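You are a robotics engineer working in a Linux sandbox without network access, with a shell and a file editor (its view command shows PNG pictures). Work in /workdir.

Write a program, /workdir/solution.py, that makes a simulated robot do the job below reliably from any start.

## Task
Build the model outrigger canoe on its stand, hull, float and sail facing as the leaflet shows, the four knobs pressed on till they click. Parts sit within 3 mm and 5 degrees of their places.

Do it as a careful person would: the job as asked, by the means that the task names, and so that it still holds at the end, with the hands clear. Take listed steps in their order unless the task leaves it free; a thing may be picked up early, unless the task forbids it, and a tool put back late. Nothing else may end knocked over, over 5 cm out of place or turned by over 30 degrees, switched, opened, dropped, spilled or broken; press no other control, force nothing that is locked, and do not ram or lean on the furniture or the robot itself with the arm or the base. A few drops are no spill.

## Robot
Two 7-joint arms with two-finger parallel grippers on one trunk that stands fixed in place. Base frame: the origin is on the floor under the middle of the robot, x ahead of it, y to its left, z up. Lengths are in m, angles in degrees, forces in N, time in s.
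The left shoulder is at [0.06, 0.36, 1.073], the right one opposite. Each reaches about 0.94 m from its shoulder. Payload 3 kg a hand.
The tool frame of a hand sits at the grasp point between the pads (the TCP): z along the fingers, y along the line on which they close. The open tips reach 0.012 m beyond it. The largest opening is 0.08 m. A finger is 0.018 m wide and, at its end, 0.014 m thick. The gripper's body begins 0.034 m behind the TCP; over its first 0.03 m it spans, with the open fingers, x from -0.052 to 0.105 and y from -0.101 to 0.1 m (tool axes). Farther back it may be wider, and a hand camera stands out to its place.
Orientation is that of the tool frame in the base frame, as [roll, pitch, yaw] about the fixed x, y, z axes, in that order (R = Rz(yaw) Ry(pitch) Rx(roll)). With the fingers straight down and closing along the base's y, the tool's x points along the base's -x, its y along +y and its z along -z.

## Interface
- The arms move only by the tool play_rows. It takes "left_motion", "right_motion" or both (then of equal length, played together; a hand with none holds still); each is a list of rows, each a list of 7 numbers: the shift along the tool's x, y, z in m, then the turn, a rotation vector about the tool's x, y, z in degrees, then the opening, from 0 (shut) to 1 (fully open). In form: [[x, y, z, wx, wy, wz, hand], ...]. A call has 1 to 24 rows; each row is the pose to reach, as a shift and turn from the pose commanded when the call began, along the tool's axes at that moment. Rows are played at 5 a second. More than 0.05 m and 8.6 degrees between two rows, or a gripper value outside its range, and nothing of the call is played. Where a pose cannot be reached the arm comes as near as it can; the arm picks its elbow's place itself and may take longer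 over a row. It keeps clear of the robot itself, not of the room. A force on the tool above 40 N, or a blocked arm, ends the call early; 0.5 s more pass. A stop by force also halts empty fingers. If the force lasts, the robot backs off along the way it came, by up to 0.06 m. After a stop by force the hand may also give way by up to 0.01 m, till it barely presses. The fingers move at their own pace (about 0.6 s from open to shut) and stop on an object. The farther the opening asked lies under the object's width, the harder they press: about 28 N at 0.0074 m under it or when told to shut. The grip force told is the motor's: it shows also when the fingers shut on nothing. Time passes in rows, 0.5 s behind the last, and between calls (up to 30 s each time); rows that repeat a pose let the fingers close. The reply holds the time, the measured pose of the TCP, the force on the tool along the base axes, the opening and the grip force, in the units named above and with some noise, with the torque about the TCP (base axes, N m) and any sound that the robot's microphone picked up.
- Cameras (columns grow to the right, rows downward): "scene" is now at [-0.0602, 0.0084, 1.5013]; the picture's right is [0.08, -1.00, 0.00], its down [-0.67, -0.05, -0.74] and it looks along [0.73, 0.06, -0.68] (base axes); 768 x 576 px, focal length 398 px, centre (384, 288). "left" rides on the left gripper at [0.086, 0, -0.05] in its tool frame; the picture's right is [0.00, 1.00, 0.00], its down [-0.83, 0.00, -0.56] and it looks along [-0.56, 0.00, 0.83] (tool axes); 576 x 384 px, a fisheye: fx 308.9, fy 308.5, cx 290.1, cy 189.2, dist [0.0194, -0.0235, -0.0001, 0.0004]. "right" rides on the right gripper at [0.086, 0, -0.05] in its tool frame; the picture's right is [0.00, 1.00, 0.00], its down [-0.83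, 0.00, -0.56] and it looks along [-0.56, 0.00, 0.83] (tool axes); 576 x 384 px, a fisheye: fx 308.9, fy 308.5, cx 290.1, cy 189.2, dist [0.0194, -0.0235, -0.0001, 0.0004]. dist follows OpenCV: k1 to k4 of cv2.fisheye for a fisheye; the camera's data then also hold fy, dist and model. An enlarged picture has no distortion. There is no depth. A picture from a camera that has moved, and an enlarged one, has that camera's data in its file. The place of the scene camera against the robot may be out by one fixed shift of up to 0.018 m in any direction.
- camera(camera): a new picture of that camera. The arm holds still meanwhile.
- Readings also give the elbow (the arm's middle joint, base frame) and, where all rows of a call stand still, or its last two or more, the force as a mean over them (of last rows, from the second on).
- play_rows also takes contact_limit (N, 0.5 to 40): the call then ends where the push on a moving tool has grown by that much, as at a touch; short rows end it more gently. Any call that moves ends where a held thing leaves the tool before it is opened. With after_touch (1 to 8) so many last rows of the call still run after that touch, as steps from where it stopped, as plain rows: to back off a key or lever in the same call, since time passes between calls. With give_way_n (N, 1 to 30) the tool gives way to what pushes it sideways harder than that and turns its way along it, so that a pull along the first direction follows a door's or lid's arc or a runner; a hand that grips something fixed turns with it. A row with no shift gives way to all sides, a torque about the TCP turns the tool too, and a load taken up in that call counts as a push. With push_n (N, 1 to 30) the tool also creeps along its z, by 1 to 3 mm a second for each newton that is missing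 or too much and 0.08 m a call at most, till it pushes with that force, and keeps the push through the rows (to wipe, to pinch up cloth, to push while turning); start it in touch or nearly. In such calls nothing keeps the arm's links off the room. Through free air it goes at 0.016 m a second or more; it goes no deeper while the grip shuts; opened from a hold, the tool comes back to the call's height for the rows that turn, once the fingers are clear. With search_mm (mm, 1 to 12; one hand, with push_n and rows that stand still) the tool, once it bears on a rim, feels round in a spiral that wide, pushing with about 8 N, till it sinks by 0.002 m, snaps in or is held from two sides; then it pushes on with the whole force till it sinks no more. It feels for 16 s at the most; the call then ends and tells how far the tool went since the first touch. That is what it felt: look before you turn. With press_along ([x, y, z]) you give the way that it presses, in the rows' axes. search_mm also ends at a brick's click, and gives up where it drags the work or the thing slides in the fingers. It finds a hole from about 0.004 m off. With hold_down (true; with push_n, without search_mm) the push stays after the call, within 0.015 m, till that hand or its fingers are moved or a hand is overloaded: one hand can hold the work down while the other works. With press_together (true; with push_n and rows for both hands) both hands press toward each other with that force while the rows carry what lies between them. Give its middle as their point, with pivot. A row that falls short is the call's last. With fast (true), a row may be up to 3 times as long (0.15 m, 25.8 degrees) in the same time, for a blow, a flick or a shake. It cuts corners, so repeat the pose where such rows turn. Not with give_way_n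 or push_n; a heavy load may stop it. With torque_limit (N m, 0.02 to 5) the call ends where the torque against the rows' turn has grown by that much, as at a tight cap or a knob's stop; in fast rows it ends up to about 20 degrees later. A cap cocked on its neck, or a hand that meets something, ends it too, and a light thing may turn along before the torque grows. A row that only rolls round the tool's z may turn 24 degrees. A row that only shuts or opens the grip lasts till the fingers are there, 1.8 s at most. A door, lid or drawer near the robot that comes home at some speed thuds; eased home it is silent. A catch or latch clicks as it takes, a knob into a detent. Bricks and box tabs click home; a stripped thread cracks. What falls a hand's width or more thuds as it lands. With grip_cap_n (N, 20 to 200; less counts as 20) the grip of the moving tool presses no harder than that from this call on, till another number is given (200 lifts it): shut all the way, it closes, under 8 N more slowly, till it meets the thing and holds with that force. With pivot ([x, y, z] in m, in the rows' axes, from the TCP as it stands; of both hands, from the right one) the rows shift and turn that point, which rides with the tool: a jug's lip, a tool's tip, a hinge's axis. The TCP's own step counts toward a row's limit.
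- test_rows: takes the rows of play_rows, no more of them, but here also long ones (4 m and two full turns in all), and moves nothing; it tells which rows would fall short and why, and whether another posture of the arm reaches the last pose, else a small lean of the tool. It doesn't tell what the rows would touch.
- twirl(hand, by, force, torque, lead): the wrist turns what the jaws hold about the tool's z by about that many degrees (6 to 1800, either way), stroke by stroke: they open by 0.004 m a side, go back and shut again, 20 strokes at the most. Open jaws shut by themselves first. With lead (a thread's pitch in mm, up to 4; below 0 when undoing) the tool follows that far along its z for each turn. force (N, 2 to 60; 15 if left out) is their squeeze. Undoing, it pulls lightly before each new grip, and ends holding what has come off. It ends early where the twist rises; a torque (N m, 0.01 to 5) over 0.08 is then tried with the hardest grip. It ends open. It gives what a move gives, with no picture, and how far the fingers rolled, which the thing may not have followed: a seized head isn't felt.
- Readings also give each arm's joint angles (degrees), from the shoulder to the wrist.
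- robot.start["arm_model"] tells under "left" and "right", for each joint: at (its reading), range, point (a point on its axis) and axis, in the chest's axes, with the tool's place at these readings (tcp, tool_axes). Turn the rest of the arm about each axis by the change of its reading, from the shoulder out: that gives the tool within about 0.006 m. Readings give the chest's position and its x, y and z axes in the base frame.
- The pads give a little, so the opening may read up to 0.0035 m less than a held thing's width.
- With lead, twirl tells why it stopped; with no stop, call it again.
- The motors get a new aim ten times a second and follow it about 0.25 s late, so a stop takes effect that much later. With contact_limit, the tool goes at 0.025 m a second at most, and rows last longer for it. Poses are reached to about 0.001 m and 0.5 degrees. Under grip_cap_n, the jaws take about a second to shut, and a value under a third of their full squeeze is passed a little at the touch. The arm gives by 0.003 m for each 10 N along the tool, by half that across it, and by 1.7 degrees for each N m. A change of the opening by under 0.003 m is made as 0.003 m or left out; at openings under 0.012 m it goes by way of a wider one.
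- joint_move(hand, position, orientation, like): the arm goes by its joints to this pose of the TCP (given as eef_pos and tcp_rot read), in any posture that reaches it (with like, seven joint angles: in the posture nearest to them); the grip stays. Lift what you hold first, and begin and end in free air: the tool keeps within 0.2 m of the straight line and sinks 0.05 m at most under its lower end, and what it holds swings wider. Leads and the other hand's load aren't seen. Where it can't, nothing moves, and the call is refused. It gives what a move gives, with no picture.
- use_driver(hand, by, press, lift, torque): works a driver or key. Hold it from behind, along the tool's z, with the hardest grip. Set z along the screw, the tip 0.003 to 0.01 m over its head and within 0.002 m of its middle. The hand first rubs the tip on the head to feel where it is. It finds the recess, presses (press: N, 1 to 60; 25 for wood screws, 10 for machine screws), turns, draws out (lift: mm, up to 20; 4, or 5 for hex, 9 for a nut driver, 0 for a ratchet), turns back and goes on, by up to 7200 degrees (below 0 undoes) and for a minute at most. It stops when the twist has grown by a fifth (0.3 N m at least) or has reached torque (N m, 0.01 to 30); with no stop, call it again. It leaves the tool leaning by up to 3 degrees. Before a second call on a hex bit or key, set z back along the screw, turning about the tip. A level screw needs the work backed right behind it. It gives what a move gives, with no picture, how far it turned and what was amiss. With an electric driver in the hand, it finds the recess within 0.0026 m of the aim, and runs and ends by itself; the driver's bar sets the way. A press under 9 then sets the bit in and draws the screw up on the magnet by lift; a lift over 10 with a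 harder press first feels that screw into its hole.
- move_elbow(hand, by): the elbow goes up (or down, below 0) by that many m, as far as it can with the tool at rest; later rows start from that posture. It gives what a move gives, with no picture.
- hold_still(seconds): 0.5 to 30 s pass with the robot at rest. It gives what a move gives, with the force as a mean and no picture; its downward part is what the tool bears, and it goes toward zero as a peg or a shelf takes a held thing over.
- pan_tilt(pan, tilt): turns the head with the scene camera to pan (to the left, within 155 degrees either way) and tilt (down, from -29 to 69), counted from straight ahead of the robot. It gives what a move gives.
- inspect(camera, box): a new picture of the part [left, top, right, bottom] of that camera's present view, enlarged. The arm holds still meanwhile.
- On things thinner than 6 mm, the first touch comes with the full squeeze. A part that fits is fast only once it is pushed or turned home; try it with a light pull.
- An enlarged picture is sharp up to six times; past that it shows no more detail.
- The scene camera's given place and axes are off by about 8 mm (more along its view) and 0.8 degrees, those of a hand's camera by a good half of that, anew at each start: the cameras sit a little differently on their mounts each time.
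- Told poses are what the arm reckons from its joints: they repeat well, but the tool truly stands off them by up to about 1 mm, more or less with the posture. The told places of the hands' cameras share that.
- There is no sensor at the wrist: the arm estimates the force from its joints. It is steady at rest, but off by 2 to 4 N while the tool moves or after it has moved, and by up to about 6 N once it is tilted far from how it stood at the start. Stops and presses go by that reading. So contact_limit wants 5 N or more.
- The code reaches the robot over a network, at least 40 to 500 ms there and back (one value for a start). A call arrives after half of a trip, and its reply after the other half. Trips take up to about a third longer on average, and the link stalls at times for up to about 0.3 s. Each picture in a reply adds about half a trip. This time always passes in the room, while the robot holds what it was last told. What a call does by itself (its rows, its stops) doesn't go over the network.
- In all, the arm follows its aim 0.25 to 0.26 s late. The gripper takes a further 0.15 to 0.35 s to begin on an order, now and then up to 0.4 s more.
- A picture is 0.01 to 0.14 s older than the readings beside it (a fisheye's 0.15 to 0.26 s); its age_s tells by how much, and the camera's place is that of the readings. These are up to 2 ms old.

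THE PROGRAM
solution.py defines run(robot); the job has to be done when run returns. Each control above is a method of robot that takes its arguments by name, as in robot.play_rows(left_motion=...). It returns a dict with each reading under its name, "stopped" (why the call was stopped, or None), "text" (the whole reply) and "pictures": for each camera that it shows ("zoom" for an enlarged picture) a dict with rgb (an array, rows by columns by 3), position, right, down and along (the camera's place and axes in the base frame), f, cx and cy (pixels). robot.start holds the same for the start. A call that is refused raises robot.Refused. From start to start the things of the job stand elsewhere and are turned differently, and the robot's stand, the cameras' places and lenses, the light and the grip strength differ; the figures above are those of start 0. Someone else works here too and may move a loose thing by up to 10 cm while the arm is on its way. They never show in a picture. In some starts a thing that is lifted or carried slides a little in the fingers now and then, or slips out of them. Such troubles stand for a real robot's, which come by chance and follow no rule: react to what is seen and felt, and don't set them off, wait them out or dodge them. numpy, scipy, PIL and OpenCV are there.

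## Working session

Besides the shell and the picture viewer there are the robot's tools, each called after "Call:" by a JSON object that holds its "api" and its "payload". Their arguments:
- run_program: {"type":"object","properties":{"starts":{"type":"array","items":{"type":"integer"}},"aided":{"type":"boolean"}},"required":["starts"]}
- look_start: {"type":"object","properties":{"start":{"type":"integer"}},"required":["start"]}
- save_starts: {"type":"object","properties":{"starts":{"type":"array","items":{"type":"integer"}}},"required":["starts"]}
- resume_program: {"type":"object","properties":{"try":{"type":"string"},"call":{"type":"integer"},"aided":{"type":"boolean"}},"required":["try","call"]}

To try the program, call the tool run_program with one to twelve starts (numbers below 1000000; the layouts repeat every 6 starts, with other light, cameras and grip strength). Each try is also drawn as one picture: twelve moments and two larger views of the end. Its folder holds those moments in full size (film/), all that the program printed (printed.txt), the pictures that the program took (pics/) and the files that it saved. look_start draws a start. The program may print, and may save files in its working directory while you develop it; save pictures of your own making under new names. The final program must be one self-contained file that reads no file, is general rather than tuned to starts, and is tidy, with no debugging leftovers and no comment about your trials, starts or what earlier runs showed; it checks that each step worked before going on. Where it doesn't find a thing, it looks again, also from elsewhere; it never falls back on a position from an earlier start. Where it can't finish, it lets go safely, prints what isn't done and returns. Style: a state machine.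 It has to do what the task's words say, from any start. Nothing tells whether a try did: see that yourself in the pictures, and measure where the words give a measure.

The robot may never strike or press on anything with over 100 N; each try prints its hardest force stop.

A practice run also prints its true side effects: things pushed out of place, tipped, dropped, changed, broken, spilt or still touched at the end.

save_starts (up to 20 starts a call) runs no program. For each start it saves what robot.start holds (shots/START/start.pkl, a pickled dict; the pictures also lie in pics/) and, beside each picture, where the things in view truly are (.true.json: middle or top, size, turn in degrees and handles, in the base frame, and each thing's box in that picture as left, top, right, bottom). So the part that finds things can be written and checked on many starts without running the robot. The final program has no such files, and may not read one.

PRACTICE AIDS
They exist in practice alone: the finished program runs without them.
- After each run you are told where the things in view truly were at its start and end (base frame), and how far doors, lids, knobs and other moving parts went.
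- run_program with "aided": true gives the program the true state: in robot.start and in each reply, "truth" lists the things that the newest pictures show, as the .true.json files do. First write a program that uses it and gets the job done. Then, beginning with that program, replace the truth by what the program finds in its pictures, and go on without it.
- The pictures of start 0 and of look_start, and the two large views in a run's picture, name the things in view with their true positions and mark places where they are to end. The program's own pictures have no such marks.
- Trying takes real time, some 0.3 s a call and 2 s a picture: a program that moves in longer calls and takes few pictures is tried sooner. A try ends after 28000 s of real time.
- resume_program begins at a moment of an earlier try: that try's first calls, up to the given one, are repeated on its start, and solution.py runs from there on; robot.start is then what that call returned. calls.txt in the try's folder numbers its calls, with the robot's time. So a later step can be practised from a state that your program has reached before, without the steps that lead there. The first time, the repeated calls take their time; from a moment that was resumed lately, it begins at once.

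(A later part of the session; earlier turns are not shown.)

```bash
cd /workdir; sed -n 360,700p src/80_job.py
```

```text
            if room.front is None:
                for hand, view in zip(self.hands.values(), views):
                    top = itertools.product(np.linspace(0.56, 0.95, 40), np.linspace(*HALVES[hand.side], 70))
                    hand.balance = view.balance = view.tint_at(np.array(at_height(top, room.height)))
                measure_table(room, views)
            take_stock(room, views, KIT)
            if not room.missing():
                break
        self.stand_home = room.the('stand').pose
        self.work_place = flat(room.front + 0.1, self.stand_home[1, 3], room.height, -90)
        return self.review if room.missing() else self.choose

    def review(self):
        """See what is still where it was, and look closely wherever a missing part may lie."""
        room, self.unsure = self.room, False
        for places in OVERVIEWS:
            views = self.overview(places)
            if places is OVERVIEWS[0]:
                confirm(room, views)
            take_stock(room, views, ('leaflet', 'holder', 'sail'))
            for kind in (kind for kind in room.missing() if kind in PINCHES):
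                for _ in range(KIT[kind] - len(room.all(kind))):
                    if not any(self.examine(kind, point) for point in leads(room, views, kind)):
                        break
            if not room.missing():
                break
        return self.choose

    # ---- states: making room

    def choose(self):
        """The next step in the leaflet's order, and the part for it; first, though, what has to be set aside."""
        room = self.room
        if not room.to_do():
            return self.return_stand
        if self.step is not room.to_do()[0]:
            self.step, self.twist = room.to_do()[0], 0
        parts = [thing for thing in room.loose() if thing.kind == self.step.kind]
        if not parts:
            raise Lost(f'no {self.step.kind} is in sight')
        for thing, twist in itertools.product(parts, TWISTS.get(self.step.kind, (0,))):
            self.thing, self.twist = thing, twist
            if self.in_place(thing):
                return self.press if self.step.kind == 'knob' else self.fitted
        if self.set_aside(filter(self.has_to_move, room.loose())):
            return self.pick_aside
        if self.step.kind != 'hull' and self.stand_is_away():
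            self.place = self.work_place
            if room.can_slide(self.place) and self.plan_slide(self.place):
                return self.slide_stand
            self.work_place = room.the('stand').pose
        plans = [(self.plan_step(thing, self.step), thing) for thing in parts]
        if any(plan for plan, _ in plans):
            self.thing = min((pair for pair in plans if pair[0]), key=lambda pair: pair[0].cost)[1]
            return self.pick
        return self.make_room

    def make_room(self):
        """No grip serves both ends: move the part itself, else what lies next to it, else the stand.

        Where the hull is to be fitted again, the float counts as loose, for it shuts the hull's cradle in.
        """
        parts = [thing for thing in self.room.loose() if thing.kind == self.step.kind]
        if self.step.kind == 'hull' and self.handle().step:
            self.handle().step = None
            return self.choose
        if self.set_aside(thing for thing in parts if thing.kind != 'sail'):
            return self.pick_aside
        for thing in parts:
            if self.set_aside(self.neighbours(thing)):
                return self.pick_aside
            self.place = next(self.stand_places(thing), None)
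            if self.place is not None:
                return self.slide_stand
        for thing in parts:
            if thing.astray:
                self.room.forget(thing)
        raise Trouble(f'no grip serves the {self.step.name}')

    def pick_aside(self):
        self.patience -= DETOUR
        self.hand = self.grasp(self.thing, lambda keep: self.room.plan(
            self.free_hands(), self.thing, [self.place], keep=keep)).hand
        self.lift(self.hand)
        return self.hold_up if self.thing.kind == 'sail' else self.put_down

    def put_down(self):
        """Set the load down, at the spare place if there is one."""
        spare = [] if self.place is None else [self.place[None]]
        self.set_down(self.hand, itertools.chain(spare, self.places_to_let_go(self.hand)))
        return self.look_again

    def look_again(self):
        """See how the thing that was let go has come to rest."""
        room, thing, self.place = self.room, self.thing, None
        if thing.astray or lean_of(thing.pose) > 1:
            room.forget(thing)
            if not self.examine(thing.kind, thing.middle):
                raise Lost(f'the {thing.kind} is not where it was let go')
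        else:
            self.find(self.hand.look(thing.corners, 0.15), thing, on_table(thing.kind))
        return self.review if self.unsure else self.choose

    def hold_up(self):
        """A fallen sail is held upright by its lower end, for the other hand to take it by its top."""
        room, hand, sail = self.room, self.hand, self.thing
        inward = -1 if hand.side == 'left' else 1
        grid = itertools.product((0.06, 0.14), (0.58, 0.68, 0.48), (-0.15, -0.08, 0, 0.1), range(0, 360, 20))
        places = np.array([flat(x, y * inward, room.height + z, yaw) for z, x, y, yaw in grid])
        places = places[(places @ inverse(hand.load.in_tool))[:, 1, 2] * inward > 0.3]
        clearance = Clearance(room, hand, hand.width + spare_to_release('sail'), cloud_of(room.others(sail)))
        for place in room.places_for_load(hand, places):
            held, holding = Thing('sail', place), place @ inverse(hand.load.in_tool)
            if (room.is_clear(held, sail) and clearance.is_free([holding, holding @ frame((0, 0, -HANDOVER))], 0)
                    and self.plan_step(held, self.step, [sail]) and room.route(hand, holding)):
                self.travel(hand, holding)
                self.find_load(hand.look(sail.corners), hand)
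                sail.astray = False
                return self.pick
        raise Trouble('there is no place at which both hands reach the sail')

    def hold_aside(self):
        """The far cradle is out of reach, and the hull has lain in the stand's way: hold it aside for a while."""
        room, hand = self.room, self.hand
        places = np.array([flat(room.front + x, self.work_place[1, 3] - 0.37, room.height + z, -90)
                           for z in (0.035, 0.07) for x in (0.08, 0.04, 0)])
        place = next((place for place in room.places_for_load(hand, places)
                      if room.is_clear(Thing('hull', place), self.thing)), places[-1])
        self.travel(hand, place @ inverse(hand.load.in_tool))
        self.place = self.work_place
        return self.slide_stand

    def slide_stand(self):
        room, stand = self.room, self.room.the('stand')
        self.patience -= DETOUR
        hand = self.grasp(self.handle(), lambda keep: self.plan_slide(self.place, keep)).hand
        hand.load, in_tool = None, inverse(hand.pose) @ level(stand.pose, room.height)
        try:
            hand.move(self.place @ inverse(in_tool), stride=0.01)
        finally:
            room.shift(stand, level(hand.pose @ in_tool, room.height))
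        self.release(hand, 'stand', UP * 0.1)
        self.find(hand.look(stand.corners), stand, on_table('stand'))
        self.place = None
        if self.other(hand).load:
            return self.bring
        return self.review if any(thing.astray for thing in room.things) else self.choose

    # ---- states: fitting a part

    def pick(self):
        thing, self.place = self.thing, None
        plan = self.grasp(thing, lambda keep: self.plan_step(thing, self.step, keep=keep))
        self.hand, self.twist = plan.hand, TWISTS.get(thing.kind, (0,))[plan.goal]
        helper = self.other(self.hand)
        if helper.load:
            self.release(helper, thing.kind, -HANDOVER * helper.pose[:3, 2])
        self.lift(self.hand)
        return self.hold_aside if self.stand_is_away() else self.bring

    def bring(self):
        hand, step = self.hand, self.step
        if step.kind == 'hull':
            stand, sightings = self.room.the('stand'), []
            for side in (-0.17, 0.07):
                self.travel(hand, self.goal() @ flat(0.04, side, 0.09) @ inverse(hand.load.in_tool))
                sightings.append(self.see(hand.look(stand.corners), stand, spread_of([2, 2, 0.5], [0.15, 0.15, 1])))
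            stand.pose = between(*sightings, 0.5)
        gripped = hand.load.in_tool
        self.travel(hand, raised(self.goal(), step.depth + 0.02 + hand.load.droop) @ inverse(gripped))
        self.look_at_joint(2.5)
        if apart(hand.load.in_tool, gripped)[1] > 8 and not list(self.room.places_for_load(hand, self.goal()[None])):
            raise Trouble(f'the {step.name} has slid too far in the fingers')
        self.attempt = 0
        return self.align

    def align(self):
        """Hold the part just over its place, square to it."""
        hand, height = self.hand, self.step.depth + HOVER
        for _ in range(3):
            hand.move(raised(self.goal(), height + 3 * MM) @ inverse(hand.load.in_tool), stride=0.006)
            self.look_at_joint(0.8)
            distance, angle = apart(self.thing.pose, raised(self.goal(), height + 3 * MM))
            if distance < 2 * MM and angle < 0.7:
                break
        play = (0.4 if self.step.kind in TIGHT else 1) * MM
        probe = np.array(PROBES[self.attempt]) * (play + 0.2 * MM) - (LEAD.get(self.step.kind, 0), 0)
        aim = turn('z', heading(hand.pose) / DEG) @ np.r_[probe, height]
        for gain in (1, 0.8, 0.6, 0.6, 0.6, 0.6, 0.6, 0.6):
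            hand.hop((aim - self.miss()) * (gain, gain, 1))
            if np.linalg.norm((self.miss() - aim)[:2]) < 0.6 * play:
                break
        return self.enter

    def enter(self):
        """Lower the part a little way in; where it stays on the rim, try again close by."""
        hand, step = self.hand, self.step
        short = hand.sink(self.miss()[2] - (step.depth - ENTRY) * (step.base != 'stand'))
        self.look_at_joint(0.8, 1.5 if step.kind == 'cover' else 0.25)
        if self.miss()[2] < step.depth - 2.6 * MM and short < 2.5 * MM:
            return self.seat
        hand.move(raised(hand.pose, 0.008 + max(short, 0)), stride=0.004)
        self.attempt += 1
        if self.attempt == len(PROBES):
            raise Trouble(f'the {step.name} does not go in')
        self.look_at_joint(1.5)
        return self.align

    def seat(self):
        hand, knob = self.hand, self.step.kind == 'knob'
        short = hand.sink(self.miss()[2] - (1.5 if knob else 0.5) * MM)
        if short > 1.5 * MM:
            hand.move(raised(hand.pose, short - MM), stride=0.004)
        self.release(hand, self.step.kind, UP * (0.02 if knob else 0.04))
        self.thing.pose = self.goal()
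        return self.press if knob else self.check

    def press(self):
        """A knob would slide in the pads, so it is pressed home with the shut fingertips."""
        hand, knob = self.hand, self.thing
        top = carry(self.goal(), (0, 0, knob.shape.high[2]))
        if np.linalg.norm(hand.pose[:3, 3] - top) > 0.03:
            plan = self.room.plan(self.free_hands(), Thing('knob', self.goal()), [None], around=self.room.others(knob))
            if plan is None:
                raise Trouble(f'no hand reaches the {self.step.name}')
            hand = self.hand = plan.hand
            self.travel(hand, raised(self.goal() @ plan.grip, 0.025))
        hand.grip(0)
        for _ in range(3):
            self.find(hand.look(knob.corners, 0.3), knob, spread_of([1.5, 1.5, 0.5], 1))
            hand.move(tool_pose(top + UP * 0.0165, heading(hand.pose) / DEG), stride=0.004)
            clicked = hand.press(PRESS_LIMIT)
            hand.move(raised(hand.pose, 0.015), stride=0.008)
            if clicked:
                return self.fitted
        self.doubts.append(f'the {self.step.name} was pressed hard, but no click was heard')
        return self.fitted

    def check(self):
        """See that the part sits in its place; one that doesn't has to be taken out again."""
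        room, thing, step = self.room, self.thing, self.step
        view = self.hand.look(thing.corners, 0.3)
        if step.base != 'stand':
            self.find(view, room.the(step.base), on_table('hull', 1, 0.5))
        thing.pose = self.goal()
        self.find(view, thing, spread_of([1, 1, 2], [2, 2, 1]))
        if self.in_place(thing):
            return self.fitted
        room.forget(thing)
        raise Trouble(f'the {step.name} does not sit in its place')

    def fitted(self):
        if self.step.base != 'stand':
            self.thing.pose = self.goal()
        self.thing.step, self.thing.astray, self.patience = self.step, False, PATIENCE
        return self.choose

    # ---- states: the end, and troubles

    def return_stand(self):
        """Push the stand back to where it stood, with two fingertips against its near edge."""
        room, stand = self.room, self.room.the('stand')
        pusher = tool_pose((0, -0.094, 0.0175), -90, 30)
        behind = stand.pose @ flat(0, -0.01, 0) @ pusher
        points = cloud_of(room.others(*room.built()))
        pushes = np.arange(self.stand_home[0, 3] - stand.pose[0, 3], 0.01, -0.01)
        for push, hand in itertools.product(pushes, self.hands.values()):
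            place = shifted(stand.pose, (push, 0, 0))
            if (room.can_slide(place) and hand.arm.solve((place @ pusher)[None])[1][0]
                    and Clearance(room, hand, FULL_OPENING, points).approach(behind, 0.05) is not None):
                break
        else:
            return self.finish
        hand.opening = FULL_OPENING
        self.travel(hand, shifted(behind, -0.06 * behind[:3, 2]))
        hand.move(behind, stride=0.01)
        hand.move(stand.pose @ pusher, stride=0.003)
        hand.move(place @ pusher, stride=0.005)
        room.shift(stand, place)
        hand.move(place @ flat(0, -0.03, 0.01) @ pusher, shifted(place @ pusher, (-0.1, 0, 0.12)), stride=0.01)
        self.find(hand.look(stand.corners), stand, on_table('stand', 10, 4))
        return self.finish

    def finish(self):
        for hand in self.hands.values():
            self.rest(hand)
        if apart(self.room.the('stand').pose, self.stand_home)[0] > 0.04:
            self.doubts.append('the stand is not back where it stood')
        say('The canoe is built' + (', but ' + '; '.join(self.doubts) if self.doubts else '') + '.')
        return None

    def recover(self):
        """Free the hands, put down what is still held, and look at the table anew."""
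        self.unsure, self.place = True, None
        for hand in self.hands.values():
            if hand.load and hand.load.is_gone(hand.width):
                self.room.forget(hand.load.thing)
                hand.load = None
            if not hand.load and hand.opening == 0 and hand.width > 2 * MM:
                hand.grip(hand.width + 0.008)
            flipped = abs(hand.joints[4]) > 120 * DEG and not hand.load
            if hand.pose[2, 3] < 0.98:
                with suppress(Bumped):
                    hand.move(raised(hand.pose, 1.0 - hand.pose[2, 3] if flipped else 0.04), stride=0.01)
            if flipped and hand.pose[2, 3] > 0.95:
                rest = tool_pose(REST[hand.side])
                hand.swing(rest, hand.arm.solve(rest[None])[0][0])
        for hand in self.hands.values():
            if hand.load:
                self.hand, self.thing = hand, hand.load.thing
                self.room.things += [self.thing] * (self.thing not in self.room.things)
                if self.thing.kind == 'sail':
                    return self.hold_up if hand.load.pinched else self.bring
                return self.put_down
        return self.survey if self.work_place is None else self.review

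    def give_up(self):
        for hand in self.hands.values():
            with suppress(Trouble, ValueError):
                if hand.load and not hand.load.is_gone(hand.width):
                    self.set_down(hand, self.places_to_let_go(hand))
            with suppress(Trouble, ValueError):
                for _ in range(10):
                    if hand.load and not hand.load.is_gone(hand.width):
                        hand.touch_down(np.clip(hand.load.thing.corners[:, 2].min() - self.room.height, 0, 0.04))
            with suppress(Trouble, ValueError):
                self.release(hand, 'stand', UP * 0.02)
                self.rest(hand)
        say('Not done:', ', '.join(step.name for step in self.room.to_do()) or 'putting the stand back')
        return None


def run(robot):
    Job(robot).run()
```

```bash
cd /workdir; cat src/50_arms.py; cat src/70_sight.py
```

```text
# ---------------------------------------------------------------- the arms

FINGERS_DOWN = np.diag([-1.0, 1.0, -1.0])
FULL_OPENING = 0.08
BALL = 0.068  # radius of the balls that stand for the arm's links
NEAR_FLIP = 10 * DEG  # a wrist that is straighter than this may flip over
# Plans keep the elbow from stretching, the wrist from flipping over, and each hand's y off the other arm's base.
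EASY_RANGES = [(-360, 360)] * 3 + [(28, 360), (-109, 109), (-360, 360), (-360, 360)]
LANES = dict(left=(-0.2, np.inf), right=(-np.inf, 0.34))


class Trouble(Exception):
    """Something didn't go as planned; the state machine decides what follows."""


class Bumped(Trouble):
    """An arm was stopped on its way."""


class Refusal(Trouble):
    """The robot refused a call."""


class Dropped(Trouble):
    """A load has left the fingers."""


class Lost(Trouble):
    """A thing isn't seen where it is expected."""


def tool_pose(position, yaw=0.0, tilt=0.0):
    """Fingers down. At yaw 0 the camera is on the robot's side and looks ahead; a tilt lifts the camera."""
    return frame(position, turn('z', yaw) @ FINGERS_DOWN @ turn('y', tilt))


def heading(poses):
    """The turn of a tool about the vertical, in radians."""
    upright = poses[..., :3, :3] @ FINGERS_DOWN
    return np.arctan2(upright[..., 1, 0] - upright[..., 0, 1], upright[..., 0, 0] + upright[..., 1, 1])


class Arm:
    """Kinematics of one arm, for many postures at once."""

    def __init__(self, start, side):
        model, chest = start['arm_model'][side], frame(start['chest position'], np.array(start['chest axes']).T)
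        self.home, self.limits = np.radians(model['at']), np.radians(model['range'])
        self.limits, self.lane = np.clip(self.limits, *np.radians(EASY_RANGES).T[..., None]), LANES[side]
        self.points, self.axes = carry(chest, model['point']), unit(np.array(model['axis']) @ chest[:3, :3].T)
        self.tool = chest @ frame(model['tcp'], Rotation.from_matrix(np.array(model['tool_axes']).T).as_matrix())

    def forward(self, joints):
        """Tool poses, and a point on each joint's axis with its direction."""
        poses, points, axes = np.tile(np.eye(4), (len(joints), 1, 1)), [], []
        for point, axis, angles in zip(self.points, self.axes, (joints - self.home).T):
            points.append(poses[:, :3, :3] @ point + poses[:, :3, 3])
            axes.append(poses[:, :3, :3] @ axis)
            poses[:, :3, :3] = poses[:, :3, :3] @ Rotation.from_rotvec(np.outer(angles, axis)).as_matrix()
            poses[:, :3, 3] = points[-1] - poses[:, :3, :3] @ point
        return poses @ self.tool, np.stack(points, 1), np.stack(axes, 1)

    def bearing(self, poses):
        reach = poses[..., :2, 3] - self.points[0, :2]
        return np.arctan2(reach[..., 1], reach[..., 0])

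    def twist(self, poses):
        """The turn of the tool against the arm's plane, within the range of the last joint."""
        offset = heading(self.tool) - self.bearing(self.tool)
        middle = offset + np.sign(self.axes[6, 2]) * (self.limits[6].mean() - self.home[6])
        return middle + (heading(poses) - self.bearing(poses) - middle + np.pi) % (2 * np.pi) - np.pi

    def solve(self, poses):
        """Joint angles with the elbow up, and whether they reach the poses, off their limits and off the other arm."""
        joints = np.tile([0, 0.3, 0, 1.7, 0, self.home[5], 0.0], (len(poses), 1))
        joints[:, 0] = self.bearing(poses) * np.sign(self.axes[0, 2])
        joints[:, 6] = self.home[6] + np.sign(self.axes[6, 2]) * (self.twist(poses) - self.twist(self.tool))
        for _ in range(25):
            reached, points, axes = self.forward(joints)
            error = np.c_[poses[:, :3, 3] - reached[:, :3, 3],
                          0.3 * rotvec(poses[:, :3, :3] @ reached[:, :3, :3].transpose(0, 2, 1))]
            slopes = np.concatenate([np.cross(axes, reached[:, None, :3, 3] - points), 0.3 * axes], 2)
            slopes[:, 2] = 0
            step = slopes @ np.linalg.solve(slopes.transpose(0, 2, 1) @ slopes + 1e-4 * np.eye(6), error[..., None])
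            step = step[..., 0] / np.maximum(1, np.abs(step).max(1) / 0.4)
            joints = np.clip(joints + step, self.limits[:, 0] + 4 * DEG, self.limits[:, 1] - 4 * DEG)
        in_lane = (self.lane[0] < poses[:, 1, 3]) & (poses[:, 1, 3] < self.lane[1])
        return joints, in_lane & (np.linalg.norm(error, axis=1) < 0.3 * MM)

    def balls(self, joints):
        """Centres of balls that stand for the elbow, the forearm and the wrist."""
        tools, points, axes = self.forward(joints)
        elbow, wrist = points[:, 3], points[:, 5]
        balls = [elbow + share * (wrist - elbow) for share in (0, 0.2, 0.4, 0.6, 0.8)]
        balls += [wrist + side * 0.06 * axes[:, 5] for side in (-1, 0, 1)]
        return np.stack(balls + [tools[:, :3, 3] - back * tools[:, :3, 2] for back in (0.16, 0.23)], 1)

    def line(self, start, end, stride=0.03):
        """Poses on the straight way to the end, turning the way round that the wrist allows."""
        yaws = [self.twist(pose) + self.bearing(pose) for pose in (start, end)]
        leans = [frame(pose[:3, 3], turn('z', -yaw / DEG) @ pose[:3, :3]) for pose, yaw in zip((start, end), yaws)]
        distance, angle = apart(*leans)
        count = int(max(distance / stride, (angle + abs(yaws[1] - yaws[0]) / DEG) / 7.5)) + 1
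        poses = []
        for share in np.arange(1, count + 1) / count:
            lean = between(*leans, share)
            poses.append(frame(lean[:3, 3], turn('z', np.interp(share, (0, 1), yaws) / DEG) @ lean[:3, :3]))
        return poses


class Hand:
    """One arm with its gripper and camera."""

    def __init__(self, robot, side, readings):
        self.robot, self.side, self.readings = robot, side, readings
        self.arm, self.mount, self.trust = Arm(robot.start, side), CAMERA_MOUNT, 0.4
        self.lens, self.balance = robot.start['pictures'][side], 0j
        self.opening, self.load = min(self.width, FULL_OPENING), None

    @property
    def pose(self):
        rotation = Rotation.from_euler('xyz', self.readings[self.side + '_tcp_rot'], degrees=True)
        return frame(self.readings[self.side + '_eef_pos'], rotation.as_matrix())

    @property
    def width(self):
        return self.readings[self.side + '_grip_width']

    @property
    def joints(self):
        return np.radians(self.readings[self.side + '_joint angles'])

    @property
    def force(self):
        return np.array(self.readings[self.side + '_ft_force'])

    def call(self, name, **arguments):
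        try:
            reply = getattr(self.robot, name)(**arguments)
        except self.robot.Refused as refusal:
            raise Refusal(f'{name} was refused: {refusal}')
        self.readings.update(reply)
        if self.load:
            self.load.thing.pose = self.pose @ self.load.in_tool
            if self.load.is_gone(self.width):
                raise Dropped(f'the {self.load.thing.kind} left the {self.side} hand')
        return reply

    def play(self, poses, **options):
        """One call of rows through the poses; it returns the reply."""
        back = inverse(self.pose)
        rows = [[*map(float, difference(back @ pose, np.eye(4)) * [1, 1, 1, 1 / DEG, 1 / DEG, 1 / DEG]),
                 float(self.opening / FULL_OPENING)] for pose in poses]
        return self.call('play_rows', **{self.side + '_motion': rows}, **options)

    def move(self, *waypoints, stride=0.03, roomy=False):
        """Go through the waypoints in free air; where the arm is stopped, it goes back a little."""
        poses = [self.pose]
        for waypoint in waypoints:
            if not np.allclose(waypoint, poses[-1]):
                poses += self.arm.line(poses[-1], waypoint, stride)
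        while len(poses) > 1:
            swung = [pose[:3, 2] @ poses[0][:3, 2] < np.cos(20 * DEG) for pose in poses[:int(min(0.25 / stride, 20))]]
            last = min((swung + [True]).index(True), len(poses) - 1)
            lead_in = self.arm.line(self.pose, poses[1], stride + 2 * MM)[:-1][:2]
            stopped = self.play(lead_in + poses[1:last + 1])['stopped']
            if stopped or apart(self.pose, poses[last])[0] > 0.012:
                reached = np.argmin([np.abs(pose - self.pose).sum() for pose in poses[:last + 1]])
                self.play(self.arm.line(self.pose, poses[max(reached - 3, 0)], stride)[:6])
                raise Bumped(f'the {self.side} arm was stopped: {stopped or "it fell short"}')
            if roomy and abs(self.joints[2]) > 15 * DEG:
                self.straighten()
            poses = poses[last:]

    def swing(self, pose, like):
        """Go to the pose by the joints, in about this posture."""
        orientation = Rotation.from_matrix(pose[:3, :3]).as_euler('xyz', degrees=True)
        with suppress(Refusal):
            self.call('joint_move', hand=self.side, position=pose[:3, 3].tolist(), orientation=orientation.tolist(),
                      like=np.degrees(like).tolist())

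    def straighten(self):
        """Long moves let the elbow stray sideways. This puts it back on top, by steps, for the tool dips in each."""
        pose, steps = self.pose, int(abs(self.joints[2]) / (19 * DEG)) + 1
        joints, reached = self.arm.solve(pose[None])
        for like in np.linspace(self.joints, joints[0], steps + 1)[1:] if reached[0] else []:
            self.swing(pose, like)

    def sink(self, drop):
        """Go straight down by small rows; it returns by how much the tool falls short."""
        target = raised(self.pose, -drop)
        if self.play(self.arm.line(self.pose, target, 2 * MM))['stopped']:
            raise Bumped(f'the {self.side} hand met something hard')
        return self.pose[2, 3] - target[2, 3]

    def touch_down(self, drop):
        """Go straight down, but no farther than to a touch."""
        self.play(self.arm.line(self.pose, raised(self.pose, -drop), 2 * MM), contact_limit=8)

    def hop(self, shift):
        """Shift by a little hop, for the arm is most exact at the end of a move straight down."""
        target = shifted(self.pose, shift)
        self.play([raised(target, rise * MM) for rise in (4, 6, 6, 4, 2, 0)])

    def press(self, limit):
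        """Press down by steps till a click is heard or the force has reached the limit, then ease off.

        The arm bows outward under load, so each step also steers the fingertips back over the spot.
        """
        spot, rest, pushed, clicked = self.pose[:2, 3], self.force[2], np.zeros(3), False
        while not clicked and self.force[2] - min(rest, 0) < limit and pushed[2] > -0.035:
            step = np.r_[0.8 * (spot - self.pose[:2, 3]), -2 * MM]
            reply = self.play([shifted(self.pose, step)])
            pushed += step
            clicked = any(sound in reply['text'] for sound in ('snap', 'click'))
            if reply['stopped']:
                return clicked
        self.play([shifted(self.pose, -pushed * share) for share in (0.2, 0.4, 0.6, 0.8, 1)])
        return clicked

    def grip(self, opening):
        self.opening = float(np.clip(opening, 0, FULL_OPENING))
        self.play([self.pose] * 2)

    def look(self, points, margin=0.08, detail=3):
        """An enlarged picture of the hand's camera that takes in the points, with at most so many pixels a mm."""
        self.call('hold_still', seconds=0.5)
        local = carry(inverse(self.pose @ self.mount), points)
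        slopes = np.clip(local[:, :2] / np.maximum(local[:, 2:], 0.01), (-1.0, -1.3), (1.0, 0.75))
        middle = np.clip((slopes.min(0) + slopes.max(0)) / 2, -0.6, 0.6)
        half = max(np.abs(slopes - middle).max() + margin, 0.16)
        ends = middle + [[-half, 0], [half, 0]]
        radius = np.linalg.norm(ends, axis=1, keepdims=True) + 1e-9
        centre = self.lens['cx'], self.lens['cy']
        (left, v0), (right, v1) = centre + self.lens['f'] * ends * np.arctan(radius) / radius
        rows, columns = self.lens['rgb'].shape[:2]
        row = np.clip((v0 + v1) / 2, 10, rows - 10)
        box = [max(left, 0), row - 10, min(right, columns), row + 10]
        picture = self.call('inspect', camera=self.side, box=[int(round(edge)) for edge in box])['pictures']['zoom']
        shrink = min(1, detail / MM * max(np.median(local[:, 2]), 0.08) / picture['f'])
        size = np.rint(np.array(picture['rgb'].shape[1::-1]) * shrink).astype(int)
        picture = dict({key: picture[key] * size[0] / picture['rgb'].shape[1] for key in ('f', 'cx', 'cy')},
                       rgb=cv2.resize(picture['rgb'], tuple(size), interpolation=cv2.INTER_AREA))
        return View(picture, self.pose @ self.mount, [(gripper_cover(self.width), self.pose)], self.balance)

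    def calibrate(self):
        """Find how the camera sits on its mount, from the edges of the fingers at two openings."""
        sightings, spread = [], spread_of(4, 0.35, lever=-CAMERA_MOUNT[:3, 3])
        for opening in (FULL_OPENING, 0.02):
            self.grip(opening)
            shape = finger_edges(self.width)
            view = self.look(carry(self.pose, shape.lines[:, :3]), margin=0.15, detail=20)
            view.pose, view.covers = CAMERA_MOUNT, []
            sightings.append((view, shape))
        fits = [refine(sightings, locate(*sighting, np.eye(4), spread, []).pose, np.eye(4), spread, [])
                for sighting in sightings]
        fit = max(fits, key=lambda fit: fit.quality)
        if fit.quality > self.trust:
            self.mount, self.trust = inverse(fit.pose) @ CAMERA_MOUNT, fit.quality


# ------------------------------------------------------------ finding things

# How far a rough look may be off, in mm and degrees.
ROUGH = dict(stand=(5, 2), hull=(5, 2), float=(6, 2), leaflet=(12, 3), sail=(4, 4))
FACES = [frame(rotation=turn(axis, degrees))
         for axis, degrees in (('x', 0), ('x', 90), ('x', -90), ('x', 180), ('y', 90), ('y', -90))]


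def sight(view, thing, spread, scene):
    return locate(view, thing.shape, thing.pose, spread, scene)


def convincing(fit):
    return fit.quality > 0.5 and fit.colour > 0.15 and fit.quality + fit.colour / 2 > 0.9


def rank(fit):
    return fit.merit + 0.5 * fit.colour + 0.1 * np.log(fit.points + 1)


def on_table(kind, mm=None, degrees=None, sag=0.05):
    """How far a thing that stands on the table may be off after a rough look."""
    mm, degrees = ROUGH.get(kind, (4, 5)) if mm is None else (mm, degrees)
    lean, sag = (1.5, 1) if kind == 'sail' else (0.03, sag)
    return spread_of([mm, mm, sag], [lean, lean, degrees])


def anyhow(thing, mm):
    """How far a thing that lies anyhow may be off: it rolls most easily about its long axis."""
    shape, axes = thing.shape, thing.pose[:3, :3]
    variance = shape.cloud.var(0)
    degrees = np.minimum(mm * MM / np.sqrt(variance.sum() - variance) / DEG, 12)
    return spread_of(mm, degrees, axes, -axes @ shape.cloud.mean(0))


def leeway(thing, closely=False):
    if thing.astray:
        return anyhow(thing, 0.7 if closely else 1.5)
    return on_table(thing.kind, 1, 1, sag=0.7) if closely else on_table(thing.kind)


class Poll:
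    """What the colours in some views say on the pose of one more thing of a kind, upright or tumbled."""

    def __init__(self, room, views, kind, tumbled):
        self.room, self.views, self.kind, self.tumbled = room, views, kind, tumbled
        self.shape, self.random = SHAPES[kind], np.random.default_rng(0)
        self.body, self.taken = self.shape.paint[0][1], cKDTree(np.r_[cloud_of(room.things), [(9, 9, 9)]])
        self.votes = [[self._votes(view, colour) for colour, _ in self.shape.paint] for view in views]

    def _votes(self, view, colour):
        """Known things have no say; where a thing may lie on them, only those of a like colour have none."""
        known = view.silhouette(self.room.scene(), ALIKE[colour] if self.tumbled else COLOURS)
        fringe = 3 + 2 * int(1.5 * MM * view.scale(view.onto_height(view.centre, self.room.height)[0]))
        blind = cv2.dilate(known | view.silhouette(view.covers), np.ones((fringe, fringe)))
        return colour_votes(view, colour, blind > 0)

    def on_top(self, points, margin=0.0):
        """Which points lie over the table top, in front of the leaflet or beside it."""
        room, (x, y) = self.room, points.T[:2]
        over = (x > room.front - margin) & (x < 1.1 + margin) & (y > room.right - margin) & (y < room.left + margin)
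        for leaflet in room.all('leaflet'):
            local = carry(inverse(leaflet.pose), points)
            over &= (local[:, 1] < margin - 0.1) | (np.abs(local[:, 0]) > 0.22)
        return over

    def possible(self, poses):
        """Which poses lie on the table and clear of known things. The leaflet and the stand face the robot."""
        room, middles = self.room, carry_each(poses, self.shape.middle[None])[:, 0]
        facing = (poses[:, 0, 1] > 0.6) | (self.kind not in ('leaflet', 'stand'))
        if self.kind == 'leaflet':
            return facing & self.on_top(middles, 0.02)
        x, _, z = carry_each(poses, self.shape.extremes[::1 + len(self.shape.extremes) // 24]).T
        clear = self.taken.query(middles, distance_upper_bound=0.02)[0] > (4 if self.tumbled else 12) * MM
        return (facing & clear & self.on_top(middles) & (x.max(0) < 1.12)
                & (x.min(0) > room.front - 0.04 - 0.06 * self.tumbled) & (z.min(0) > room.height - 3 * MM))

    def scores(self, poses):
        """The mean vote on each pose."""
        votes = [vote[view.at(view.project(carry_each(poses, points)))]
                 for view, votes in zip(self.views, self.votes) for (_, points), vote in zip(self.shape.paint, votes)]
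        return np.concatenate(votes, 1).mean(1)

    def shaken(self, poses, size):
        """The poses moved at random, so that their points move by about this size."""
        variance, free = self.body.var(0), self.tumbled
        shifts, turns = self.random.normal(size=(2, len(poses), 3))
        turns *= np.minimum(size / np.sqrt(variance.sum() - variance), 0.35)
        turns = np.einsum('nij,nj->ni', poses[:, :3, :3], turns) * (free, free, 1)
        shaken = poses.copy()
        shaken[:, :3, :3] = Rotation.from_rotvec(turns).as_matrix() @ poses[:, :3, :3]
        shaken[:, :3, 3] += size * shifts * (1, 1, free) + (poses - shaken)[:, :3, :3] @ self.body.mean(0)
        return shaken

    def trials(self, face, count):
        """Poses on this face that put some point of the shape on a pixel of its colour."""
        random, height, batches = self.random, self.room.height, [np.zeros((0, 4, 4))]
        for view, votes in zip(self.views, self.votes):
            seeds = np.argwhere(votes[0] > 0)[:, ::-1]
            seeds = seeds[self.on_top(view.onto_height(seeds, height), 0.6 if self.kind == 'leaflet' else 0.03)]
            if len(seeds) < 12:
                continue
            poses = np.tile(face, (count, 1, 1))
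            yaws = random.uniform(0, 2 * np.pi, count)
            poses[:, :3] = Rotation.from_rotvec(np.outer(yaws, UP)).as_matrix() @ face[:3]
            poses = self.shaken(poses, 6 * MM * self.tumbled)
            rise = 0.065 * self.tumbled * random.random(count) ** 3
            poses[:, 2, 3] += height + rise - lowest(poses, self.shape.extremes)
            points = np.einsum('nij,nj->ni', poses[:, :3, :3], random.choice(self.body, count)) + poses[:, :3, 3]
            poses[:, :2, 3] += (view.onto_height(random.choice(seeds, count), points[:, 2:]) - points)[:, :2]
            batches.append(poses)
        return np.concatenate(batches)

    def spot(self, face, count):
        """The best few (score, pose) on about this face, by ever finer random trials."""
        poses, radius = self.trials(face, 11000 // len(self.views)), self.shape.radius
        sizes = np.geomspace(0.12 * radius, 0.5 * MM, 8) if self.tumbled else np.array([0.12, 0.06, 0.03]) * radius
        for size in [*sizes, 0]:
            poses = poses[self.possible(poses)]
            scores, best = self.scores(poses), []
            marks, left = carry_each(poses, self.body[:8]).reshape(-1, 24), scores.copy()
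            while len(best) < (count if not size else 8 if self.tumbled else 24) and left.max(initial=0) > 0:
                best.append(left.argmax())
                left[np.abs(marks - marks[best[-1]]).mean(1) < 0.08 * radius] = 0
            if not size or not best:
                return list(zip(scores[best], poses[best]))
            poses = np.r_[poses[best], self.shaken(np.repeat(poses[best], 2400 // len(best), 0), size)]

    def spots(self, count=3):
        """Rough poses on all the faces on which the thing may rest, the best first."""
        faces = [face for face in FACES if np.ptp(self.shape.corners @ face[2, :3]) < 0.1]
        spots = [spot for face in (faces if self.tumbled else FACES[:1]) for spot in self.spot(face, count)]
        return [pose for _, pose in sorted(spots, key=lambda spot: -spot[0])]


def search(room, view, kind):
    """The best match in the view for one more upright thing of this kind, or None."""
    if kind == 'sail':
        poses = [holder.pose @ flat(0, 0, 7.5 * MM, yaw) for holder in room.all('holder') for yaw in (0, 90, 180, 270)]
    else:
        poses = Poll(room, [view], kind, tumbled=False).spots()
    if kind == 'hull':
        poses += [pose @ flat(0, 0, 0, 180) for pose in poses]
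    spread = on_table(kind) if kind == 'sail' else on_table(kind, 3 + 30 * SHAPES[kind].radius, 5)
    fits = [sight(view, Thing(kind, pose), spread, room.scene()) for pose in poses]
    fits = [fit for fit in fits if convincing(fit) or (kind == 'leaflet' and fit.colour > 0.4)]
    return max(fits, key=rank, default=None)


def take_stock(room, views, kinds):
    """Add to the room those missing things of these kinds that the views show upright."""
    for kind in kinds:
        while kind in room.missing():
            fits = [fit for fit in (search(room, view, kind) for view in views) if fit]
            if not fits:
                break
            room.things.append(Thing(kind, max(fits, key=rank).pose))


def confirm(room, views):
    """Follow the stand if it has been moved, and forget the things that the views show to be gone."""
    stand = room.the('stand')
    for mm, degrees in ((5, 2), (15, 5), (45, 12)):
        fit = max((sight(view, stand, on_table('stand', mm, degrees), room.scene(stand)) for view in views), key=rank)
        if convincing(fit):
            if apart(fit.pose, stand.pose)[0] > 4 * MM:
                room.shift(stand, fit.pose)
            break
    for thing in room.others(*room.built(), *room.all('leaflet')):
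        scene, points = room.scene(thing), carry(thing.pose, thing.shape.paint[0][1])
        clear = [view for view in views
                 if np.mean(view.inside(view.project(points)) & ~view.hidden(points, scene)) > 0.6]
        if clear and not any(convincing(sight(view, thing, leeway(thing), scene)) for view in clear):
            room.things.remove(thing)


def leads(room, views, kind):
    """A few points at which the views suggest a missing part."""
    fits = sorted(filter(None, (search(room, view, kind) for view in views)), key=rank, reverse=True)
    poses = [fit.pose for fit in fits] + Poll(room, views, kind, tumbled=True).spots()
    points = []
    for point in (carry(pose, SHAPES[kind].middle) for pose in poses):
        if all(np.linalg.norm((point - other)[:2]) > 0.03 + SHAPES[kind].radius / 2 for other in points):
            points.append(point)
    return points[:2]


def recognise(room, views, kind):
    """The part of this kind that close views from several sides show, however it lies; or None."""
    shape, scene, fits = SHAPES[kind], room.scene(), []
    for tumbled in (False, True)[kind == 'sail':]:
        for pose in Poll(room, views, kind, tumbled).spots(2):
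            for _ in range(2):
                spread = anyhow(Thing(kind, pose), 2) if tumbled else on_table(kind)
                fit = refine([(view, shape) for view in views], pose, pose, spread, scene)
                pose = fit.pose
            fit.colour = np.mean([colour_match(view, shape, pose, scene) for view in views])
            if not room.overlaps(Thing(kind, pose)):
                fits.append((fit.merit + 0.03 * (not tumbled), fit))
    merit, fit = max(fits, key=lambda pair: pair[0], default=(0, None))
    if merit < 0.62:
        return None
    if kind == 'boom' and fit.pose[2, 2] < 0:
        fit.pose = fit.pose @ frame(2 * shape.middle, turn('x', 180))
    thing = Thing(kind, fit.pose, astray=True)
    room.settle(thing)
    return thing


def measure_table(room, views):
    """The edges of the table top. The wall stands at its right edge."""
    points = []
    for view in views:
        top = (view.colours['table'] & (view.silhouette(view.covers) == 0)).astype(np.uint8)
        count, labels = cv2.connectedComponents(cv2.morphologyEx(top, cv2.MORPH_OPEN, np.ones((9, 9))))
        patches = [np.argwhere(labels == label)[::5, ::-1] for label in range(1, count)]
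        patches = [view.onto_height(patch, room.height) for patch in patches if len(patch) > 1000]
        points += [patch for patch in patches if 0.55 < np.median(patch[:, 0]) < 1.0]
    if not points:
        raise Lost('the table is not in sight')
    points = np.concatenate(points)
    points = points[points[:, 0] < 1.0]
    strips = [[points[np.rint(points[:, axis] / 0.02) == number, 1 - axis] for number in numbers]
              for axis, numbers in ((1, range(-20, 28)), (0, range(29, 45)))]
    along, across = (np.array([(strip.min(), strip.max()) for strip in group if len(strip)]) for group in strips)
    room.front, (room.right, room.left) = np.percentile(along[:, 0], 60), np.median(across, 0)
```

```bash
cd /workdir; cat dev/hooks.py; cat dev/lib.py; ls runs/051_start4 | head -50; grep -n "561\|560\|562" runs/051_start4/log.txt | head; cat src/10_geometry.py
```

```text
# ======== development hooks (not part of the final program) ========
import pickle, time, traceback
from PIL import Image
np.set_printoptions(precision=2,suppress=True,linewidth=170)
_LOG=open('log.txt','w',buffering=1); _N=dict(call=0,view=0,job=None,last=None)
def _log(*a): print(*a,file=_LOG)
def _mm(d): return (d*[1e3,1e3,1e3,1/DEG,1/DEG,1/DEG]).round(2)
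_say=say
def say(*w):
    _log('SAY',*[x for x in w if '\n' not in str(x)])
    if not str(w[0]).startswith((' ','time')) and '\n' not in str(w[0]): _say(*w)
_call=Hand.call
def _c(self,name,**kw):
    _N['call']+=1
    try: r=_call(self,name,**kw)
    except Dropped:
        _log(f"c{_N['call']} DROP",self.side,(self.pose[:3,3]*1e3).round(1),self.readings['text'].split('\n')[-1][:80]); raise
    if name not in('inspect','hold_still'):
        m=kw.get(self.side+'_motion'); t=r['text']; extra=[l for l in t.split('\n') if not l.startswith(('left_','right_','time_s','chest','head pan','left j','right j'))]
        _log(f"c{_N['call']} {r['time_s']} {name} {self.side[0]}",len(m) if m else '',{k:v for k,v in kw.items() if 'motion' not in k and name!='joint_move'} or '',(self.pose[:3,3]*1e3).round(1),'yaw %.0f'%(heading(self.pose)/DEG),'F',self.force,'w %.1f g %.0f'%(self.width*1e3,r[self.side+'_grip_force']),'j3 %.0f j7 %.0f ey %.2f'%(*(self.joints[[2,6]]/DEG),r[self.side+'_elbow'][1]),' | '.join(extra))
    return r
Hand.call=_c
def _flush():
    v=_N['last']
    if v is None: return
    _N['last']=None; im=v.rgb.copy()
    for kind,pose,scene,_ in v.fits:
        for u,w in Outline(v,SHAPES[kind],pose,scene,4).pixels: cv2.circle(im,(int(u*16),int(w*16)),8,(0,255,0),-1,cv2.LINE_AA,4)
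    Image.fromarray(im).save('v%03d.jpg'%v.n,quality=88)
    pickle.dump(dict(png=cv2.imencode('.png',v.rgb)[1],f=v.f,cx=v.centre[0]+.5,cy=v.centre[1]+.5,pose=v.pose,balance=v.balance,tcp=v.tcp,width=v.width,side=v.side,things=v.things,fits=[(k,p,e) for k,p,s,e in v.fits],call=v.call),open('v%03d.pkl'%v.n,'wb'))
_look=Hand.look
def _l(self,*a,**k):
    _flush(); v=_look(self,*a,**k); _N['view']+=1; v.n=_N['view']; v.fits=[]; v.tcp=self.pose; v.width=self.width; v.side=self.side; v.call=_N['call']; _N['last']=v
    v.things=[(t.kind,t.pose,t.step and t.step.name) for t in _N['job'].room.things]; _log(f"c{_N['call']} view {v.n} {self.side} f={v.f:.0f}"); return v
Hand.look=_l
_sight=sight
def sight(view,thing,spread,scene):
    f=_sight(view,thing,spread,scene); view.fits.append((thing.kind,f.pose,scene,(thing.pose,spread)))
    if _N['job'].state_name not in('survey','review'): _log(f'   fit {thing.kind} q {f.quality:.2f} p {f.proof:.2f} c {f.colour:.2f} n {f.points:.0f} d',_mm(difference(f.pose,thing.pose)),'at',(f.pose[:3,3]*1e3).round(1),'%.1f'%yaw_of(f.pose),(f.pose[:2,2]/DEG).round(1))
    return f

_rec=recognise
def recognise(room,views,kind):
    t=_rec(room,views,kind)
    _log('   RECOGNISE',kind,[v.n for v in views],t and ((t.middle*1e3).round(1),'lean %.0f'%lean_of(t.pose),t.astray))
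    if t:
        for v in views:
            v.fits.append((kind,t.pose,room.scene(),None)); _N['last']=v; _flush()
    return t
def _wrap(name):
    fn=getattr(Job,name)
    def w(self):
        self.state_name=name; _log(f"== {name} {self.step.name if self.step else ''} (call {_N['call']}, {time.process_time():.0f}s cpu)")
        pickle.dump(_snapshot(self),open(f"s{_N['call']:04d}_{name}.pkl",'wb'))
        r=fn(self)
        if name in('enter','align'): _log('   MISS',self.step.kind,name,r.__name__,'probe',self.attempt,(turn('z',-heading(self.hand.pose)/DEG)@self.miss()*1e3).round(2))
        if name in('survey','review'):
            for t in self.room.things: _log('   ',t.kind,(t.middle*1e3).round(),round(yaw_of(t.pose)),round(lean_of(t.pose)),t.step and t.step.name,'ASTRAY'*t.astray)
            _log('    table',self.room.height,self.room.front,self.room.right,self.room.left)
        return r
    w.__name__=name; setattr(Job,name,w)
import inspect as _insp
_src=[n for n,f in vars(Job).items() if callable(f)]
for _n in _src[_src.index('calibrate'):]:
    if _n!='set_aside': _wrap(_n)
def _snapshot(job):
    def enc(x):
        if isinstance(x,Hand): return ('H',x.side)
        if isinstance(x,Step): return ('S',STEPS.index(x))
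        if isinstance(x,Thing): return ('T',job.room.things.index(x)) if x in job.room.things else None
        if isinstance(x,Plan): return ('P',{k:enc(v) for k,v in vars(x).items()})
        if isinstance(x,Load): return ('L',{k:enc(v) for k,v in vars(x).items()})
        return ('V',x)
    return dict(things=[{k:enc(v) for k,v in vars(t).items()} for t in job.room.things],room={k:v for k,v in vars(job.room).items() if k!='things'},
        job={k:enc(v) for k,v in vars(job).items() if k not in('hands','room') and not callable(v)},hands={s:dict(trust=enc(h.trust),mount=enc(h.mount),balance=enc(h.balance),opening=enc(h.opening),load=enc(h.load)) for s,h in job.hands.items()},
        start={k:v for k,v in _N['start'].items() if k in('arm_model','chest position','chest axes')},lens={s:{k:(v if k!='rgb' else np.zeros(v.shape[:2]+(0,))) for k,v in h.lens.items()} for s,h in job.hands.items()},call=_N['call'],
        readings={k:v for k,v in job.hands['left'].readings.items() if k.startswith(('left','right'))})
def _restore(job,snap):
    def dec(e):
        if e is None: return None
        t,x=e
        return job.hands[x] if t=='H' else STEPS[x] if t=='S' else job.room.things[x] if t=='T' else Plan(**{k:dec(v) for k,v in x.items()}) if t=='P' else Load(**{k:dec(v) for k,v in x.items()}) if t=='L' else x
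    vars(job.room).update(snap['room']); job.room.things=[Thing(**{k:dec(v) for k,v in t.items()}) for t in snap['things']]
    for k,v in snap['job'].items(): setattr(job,k,dec(v))
    for s,d in snap['hands'].items():
        for k,v in d.items(): setattr(job.hands[s],k,dec(v))
_RESUME=None
def run(robot):
    snap=None
    if _RESUME:
        import base64; snap=pickle.loads(base64.b64decode(_RESUME))
        robot.start.update(snap['start']); robot.start['pictures']=snap['lens']; _N['call']=snap['call']
    _N['start']=robot.start; job=_N['job']=Job(robot); job.state_name=''
    if snap:
        _restore(job,snap); job.calibrate=getattr(job,job.state_name)
    try: job.run()
    except Exception: _log(traceback.format_exc()); raise
    finally: _flush()
import pickle, glob, os, sys, time
from PIL import Image
def _load(*names):
    for n in names:
        exec(compile(open(n).read(),n,'exec'),globals())
def load(f): return pickle.load(open(f,'rb'))
_load(*sorted(glob.glob('/workdir/src/*.py')))
np.set_printoptions(precision=3,suppress=True,linewidth=200,floatmode="maxprec")
def draw(view,scene,k=1,im=None,col=(0,255,0)):
    if im is None: im=cv2.resize(view.rgb,None,fx=k,fy=k,interpolation=cv2.INTER_CUBIC)
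    for pr in scene:
        o=Outline(view,pr[0],pr[1],[q for q in scene if q is not pr],spacing=4)
        for u,v in (o.pixels+0.5)*k-0.5: cv2.circle(im,(int(round(u*16)),int(round(v*16))),10,col,-1,cv2.LINE_AA,4)
    return im
def grid(ims,cols,f='/workdir/pics/m.png'):
    w=max(i.shape[1] for i in ims); h=max(i.shape[0] for i in ims)
    W=np.zeros((h*((len(ims)+cols-1)//cols),w*cols,3),np.uint8)
    for k,i in enumerate(ims): W[(k//cols)*h:(k//cols)*h+i.shape[0],(k%cols)*w:(k%cols)*w+i.shape[1]]=i
    Image.fromarray(W).save(f)
def told_pose(picture):
    axes = np.column_stack([picture['right'], picture['down'], picture['along']])
    return frame(picture['position'], Rotation.from_matrix(axes).as_matrix())
def tcp_of(p):
    h='left' if p['name'][0]=='l' else 'right'; r=p['read']
    return frame(r[h+'_eef_pos'],Rotation.from_euler('xyz',r[h+'_tcp_rot'],degrees=True).as_matrix()), r[h+'_grip_width']
NOM=frame((0.086,0,-0.0507),Rotation.from_matrix(np.c_[[0,1,0],[-.8273,0,-.5618],[-.5618,0,.8273]]).as_matrix())
def mmdeg(d): return d*[1e3,1e3,1e3,1/DEG,1/DEG,1/DEG]
import json
KIND={'canoe stand':'stand','canoe hull':'hull','outrigger float':'float','canoe sail':'sail','deck cover':'cover','canoe seat':'seat','cross boom':'boom','boom knob':'knob','mast holder':'holder','leaflet':'leaflet'}
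def truth(s):
    out={}
    for f in glob.glob(f'/workdir/shots/{s}/pics/*.true.json'):
        for t in json.load(open(f))['things']:
            k=KIND.get(t['name'])
            if k and t['centre'][0]<1.12: out[(k,tuple(t['centre']))]=t
    res=[]
    for (k,c),t in out.items():
        m=SHAPES[k].middle*[1,1,0]
        p=flat(c[0],c[1],0.74,t['yaw'])@frame(-m)
        if k=='sail':
            h=[u for (kk,_),u in out.items() if kk=='holder']; p=flat(*h[0]['centre'][:2],0.7475,t['yaw']) if h else raised(p,0.0075)
        res.append((k,p))
    return res
def cover_shape_(w):
    cov=Shape(); s=w*500
    for e in(-1,1):
        cov.box((-12,12),sorted((e*(s-2),e*(s+17))),(-9,12),'x'); cov.prism([(-13,e*(s+5)),(13,e*(s+5)),(13,e*(s+30)),(-13,e*(s+30))],-36,-6,'x')
    cov.box((-25,25),(-101,101),(-100,-32),'x'); return cov.finish()
def view_of(run,n):
    d=load(glob.glob(f'/workdir/runs/{run}*')[0]+f'/v{n:03d}.pkl')
    v=View(dict(rgb=cv2.imdecode(d['png'],1),f=d['f'],cx=d['cx'],cy=d['cy']),d['pose'],[(gripper_cover(d['width']),d['tcp'])]); v.d=d; v.fits=[]
    if d.get('balance'): v.balance=d['balance']
    elif n in(5,6): v.balance=table_tint(v)
    elif n>6:
        key=(run,d['side'])
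        if key not in _BAL: _BAL[key]=view_of(run,5 if d['side']=='left' else 6).balance
        v.balance=_BAL[key]
    return v
_BAL={}
def table_tint(v): return v.tint_at(np.array([(x,y,0.74) for x in np.arange(.56,.95,.01) for y in np.arange(-.5,.65,.01)]))
class _R:
    class Refused(Exception): pass
def job_from(path):
    snap=load(glob.glob(path)[0]); r=_R(); r.start=dict(snap['start'],pictures=snap['lens'],**snap['readings'])
    src=open('/workdir/dev/hooks.py').read(); i=src.index('def _restore'); j=src.index('_RESUME=None'); exec(src[i:j],globals())
    job=Job(r); _restore(job,snap); return job
calls.txt
film
film.png
log.txt
pics
printed.txt
s0000_calibrate.pkl
s0014_survey.pkl
s0137_pick_aside.pkl
s0157_put_down.pkl
s0302_review.pkl
s0546_pick_aside.pkl
s0561_put_down.pkl
s0621_recover.pkl
s0623_put_down.pkl
s0640_review.pkl
solution.py
v001.jpg
v001.pkl
v002.jpg
v002.pkl
v003.jpg
v003.pkl
v004.jpg
v004.pkl
v005.jpg
v005.pkl
v006.jpg
v006.pkl
v007.jpg
v007.pkl
v008.jpg
v008.pkl
v009.jpg
v009.pkl
v010.jpg
v010.pkl
v011.jpg
v011.pkl
v012.jpg
v012.pkl
v013.jpg
v013.pkl
v014.jpg
v014.pkl
v015.jpg
v015.pkl
v016.jpg
v016.pkl
v017.jpg
299:c298 561.6 play_rows r 6  [671.2 -95.2 914.3] yaw 107 F [ 1.   0.7 -0.4] w 79.8 g 0 j3 11 j7 -89 ey -0.30 
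548:c561 view 85 right f=234
551:== put_down bow cover (call 561, 189s cpu)
552:c562 1099.2 play_rows r 12  [ 681.4 -365.6  876.7] yaw 48 F [0.5 0.8 0.3] w 9.5 g 32 j3 -7 j7 -51 ey -0.35 
"""Builds the model outrigger canoe on its stand.

The hand cameras find each thing by its colour and then fit a model of its edges. The stand is slid into easy reach,
the parts are fitted in the leaflet's order under the camera's eye, and the stand is pushed back. The class Job at
the end is the state machine; after any trouble it frees the hands, looks at the table anew and goes on from there.
"""
import itertools
from contextlib import suppress
from dataclasses import dataclass
from functools import cached_property

import cv2
import numpy as np
from scipy.spatial import ConvexHull, cKDTree
from scipy.spatial.transform import Rotation

MM = 0.001
DEG = np.pi / 180
UP = np.array([0.0, 0.0, 1.0])


# ---------------------------------------------------------------- geometry

def turn(axis, degrees):
    """Rotation matrix about the axis 'x', 'y' or 'z'."""
    return Rotation.from_euler(axis, degrees, degrees=True).as_matrix()


def frame(position=(0, 0, 0), rotation=np.eye(3)):
    pose = np.eye(4)
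    pose[:3, :3], pose[:3, 3] = rotation, position
    return pose


def flat(x, y, z, yaw=0.0):
    return frame((x, y, z), turn('z', yaw))


def inverse(pose):
    return frame(-pose[:3, :3].T @ pose[:3, 3], pose[:3, :3].T)


def carry(pose, points):
    return np.asarray(points) @ pose[:3, :3].T + pose[:3, 3]


def carry_each(poses, points):
    return points @ poses[:, :3, :3].transpose(0, 2, 1) + poses[:, None, :3, 3]


def lowest(poses, points):
    """Per pose: the height of the lowest of the points."""
    return (poses[:, 2, :3] @ points.T).min(1) + poses[:, 2, 3]


def shifted(pose, shift):
    return frame(pose[:3, 3] + shift, pose[:3, :3])


def raised(pose, height):
    return shifted(pose, UP * height)


def rotvec(rotation):
    return Rotation.from_matrix(rotation).as_rotvec()


def nudged(pose, step):
    """The pose shifted by step[:3] and turned about its own origin by step[3:]."""
    return frame(pose[:3, 3] + step[:3], Rotation.from_rotvec(step[3:]).as_matrix() @ pose[:3, :3])


def difference(pose, origin):
    """The step that nudges origin onto pose."""
    return np.r_[pose[:3, 3] - origin[:3, 3], rotvec(pose[:3, :3] @ origin[:3, :3].T)]


def apart(a, b):
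    """Distance and angle (degrees) between two poses."""
    step = difference(a, b)
    return np.linalg.norm(step[:3]), np.linalg.norm(step[3:]) / DEG


def between(a, b, share):
    return nudged(a, difference(b, a) * share)


def yaw_of(pose):
    return np.arctan2(pose[1, 0], pose[0, 0]) / DEG


def level(pose, height):
    return flat(*pose[:2, 3], height, yaw_of(pose))


def lean_of(pose):
    return np.arccos(np.clip(pose[2, 2], -1, 1)) / DEG


def unit(vectors):
    return vectors / (np.linalg.norm(vectors, axis=-1, keepdims=True) + 1e-12)
```

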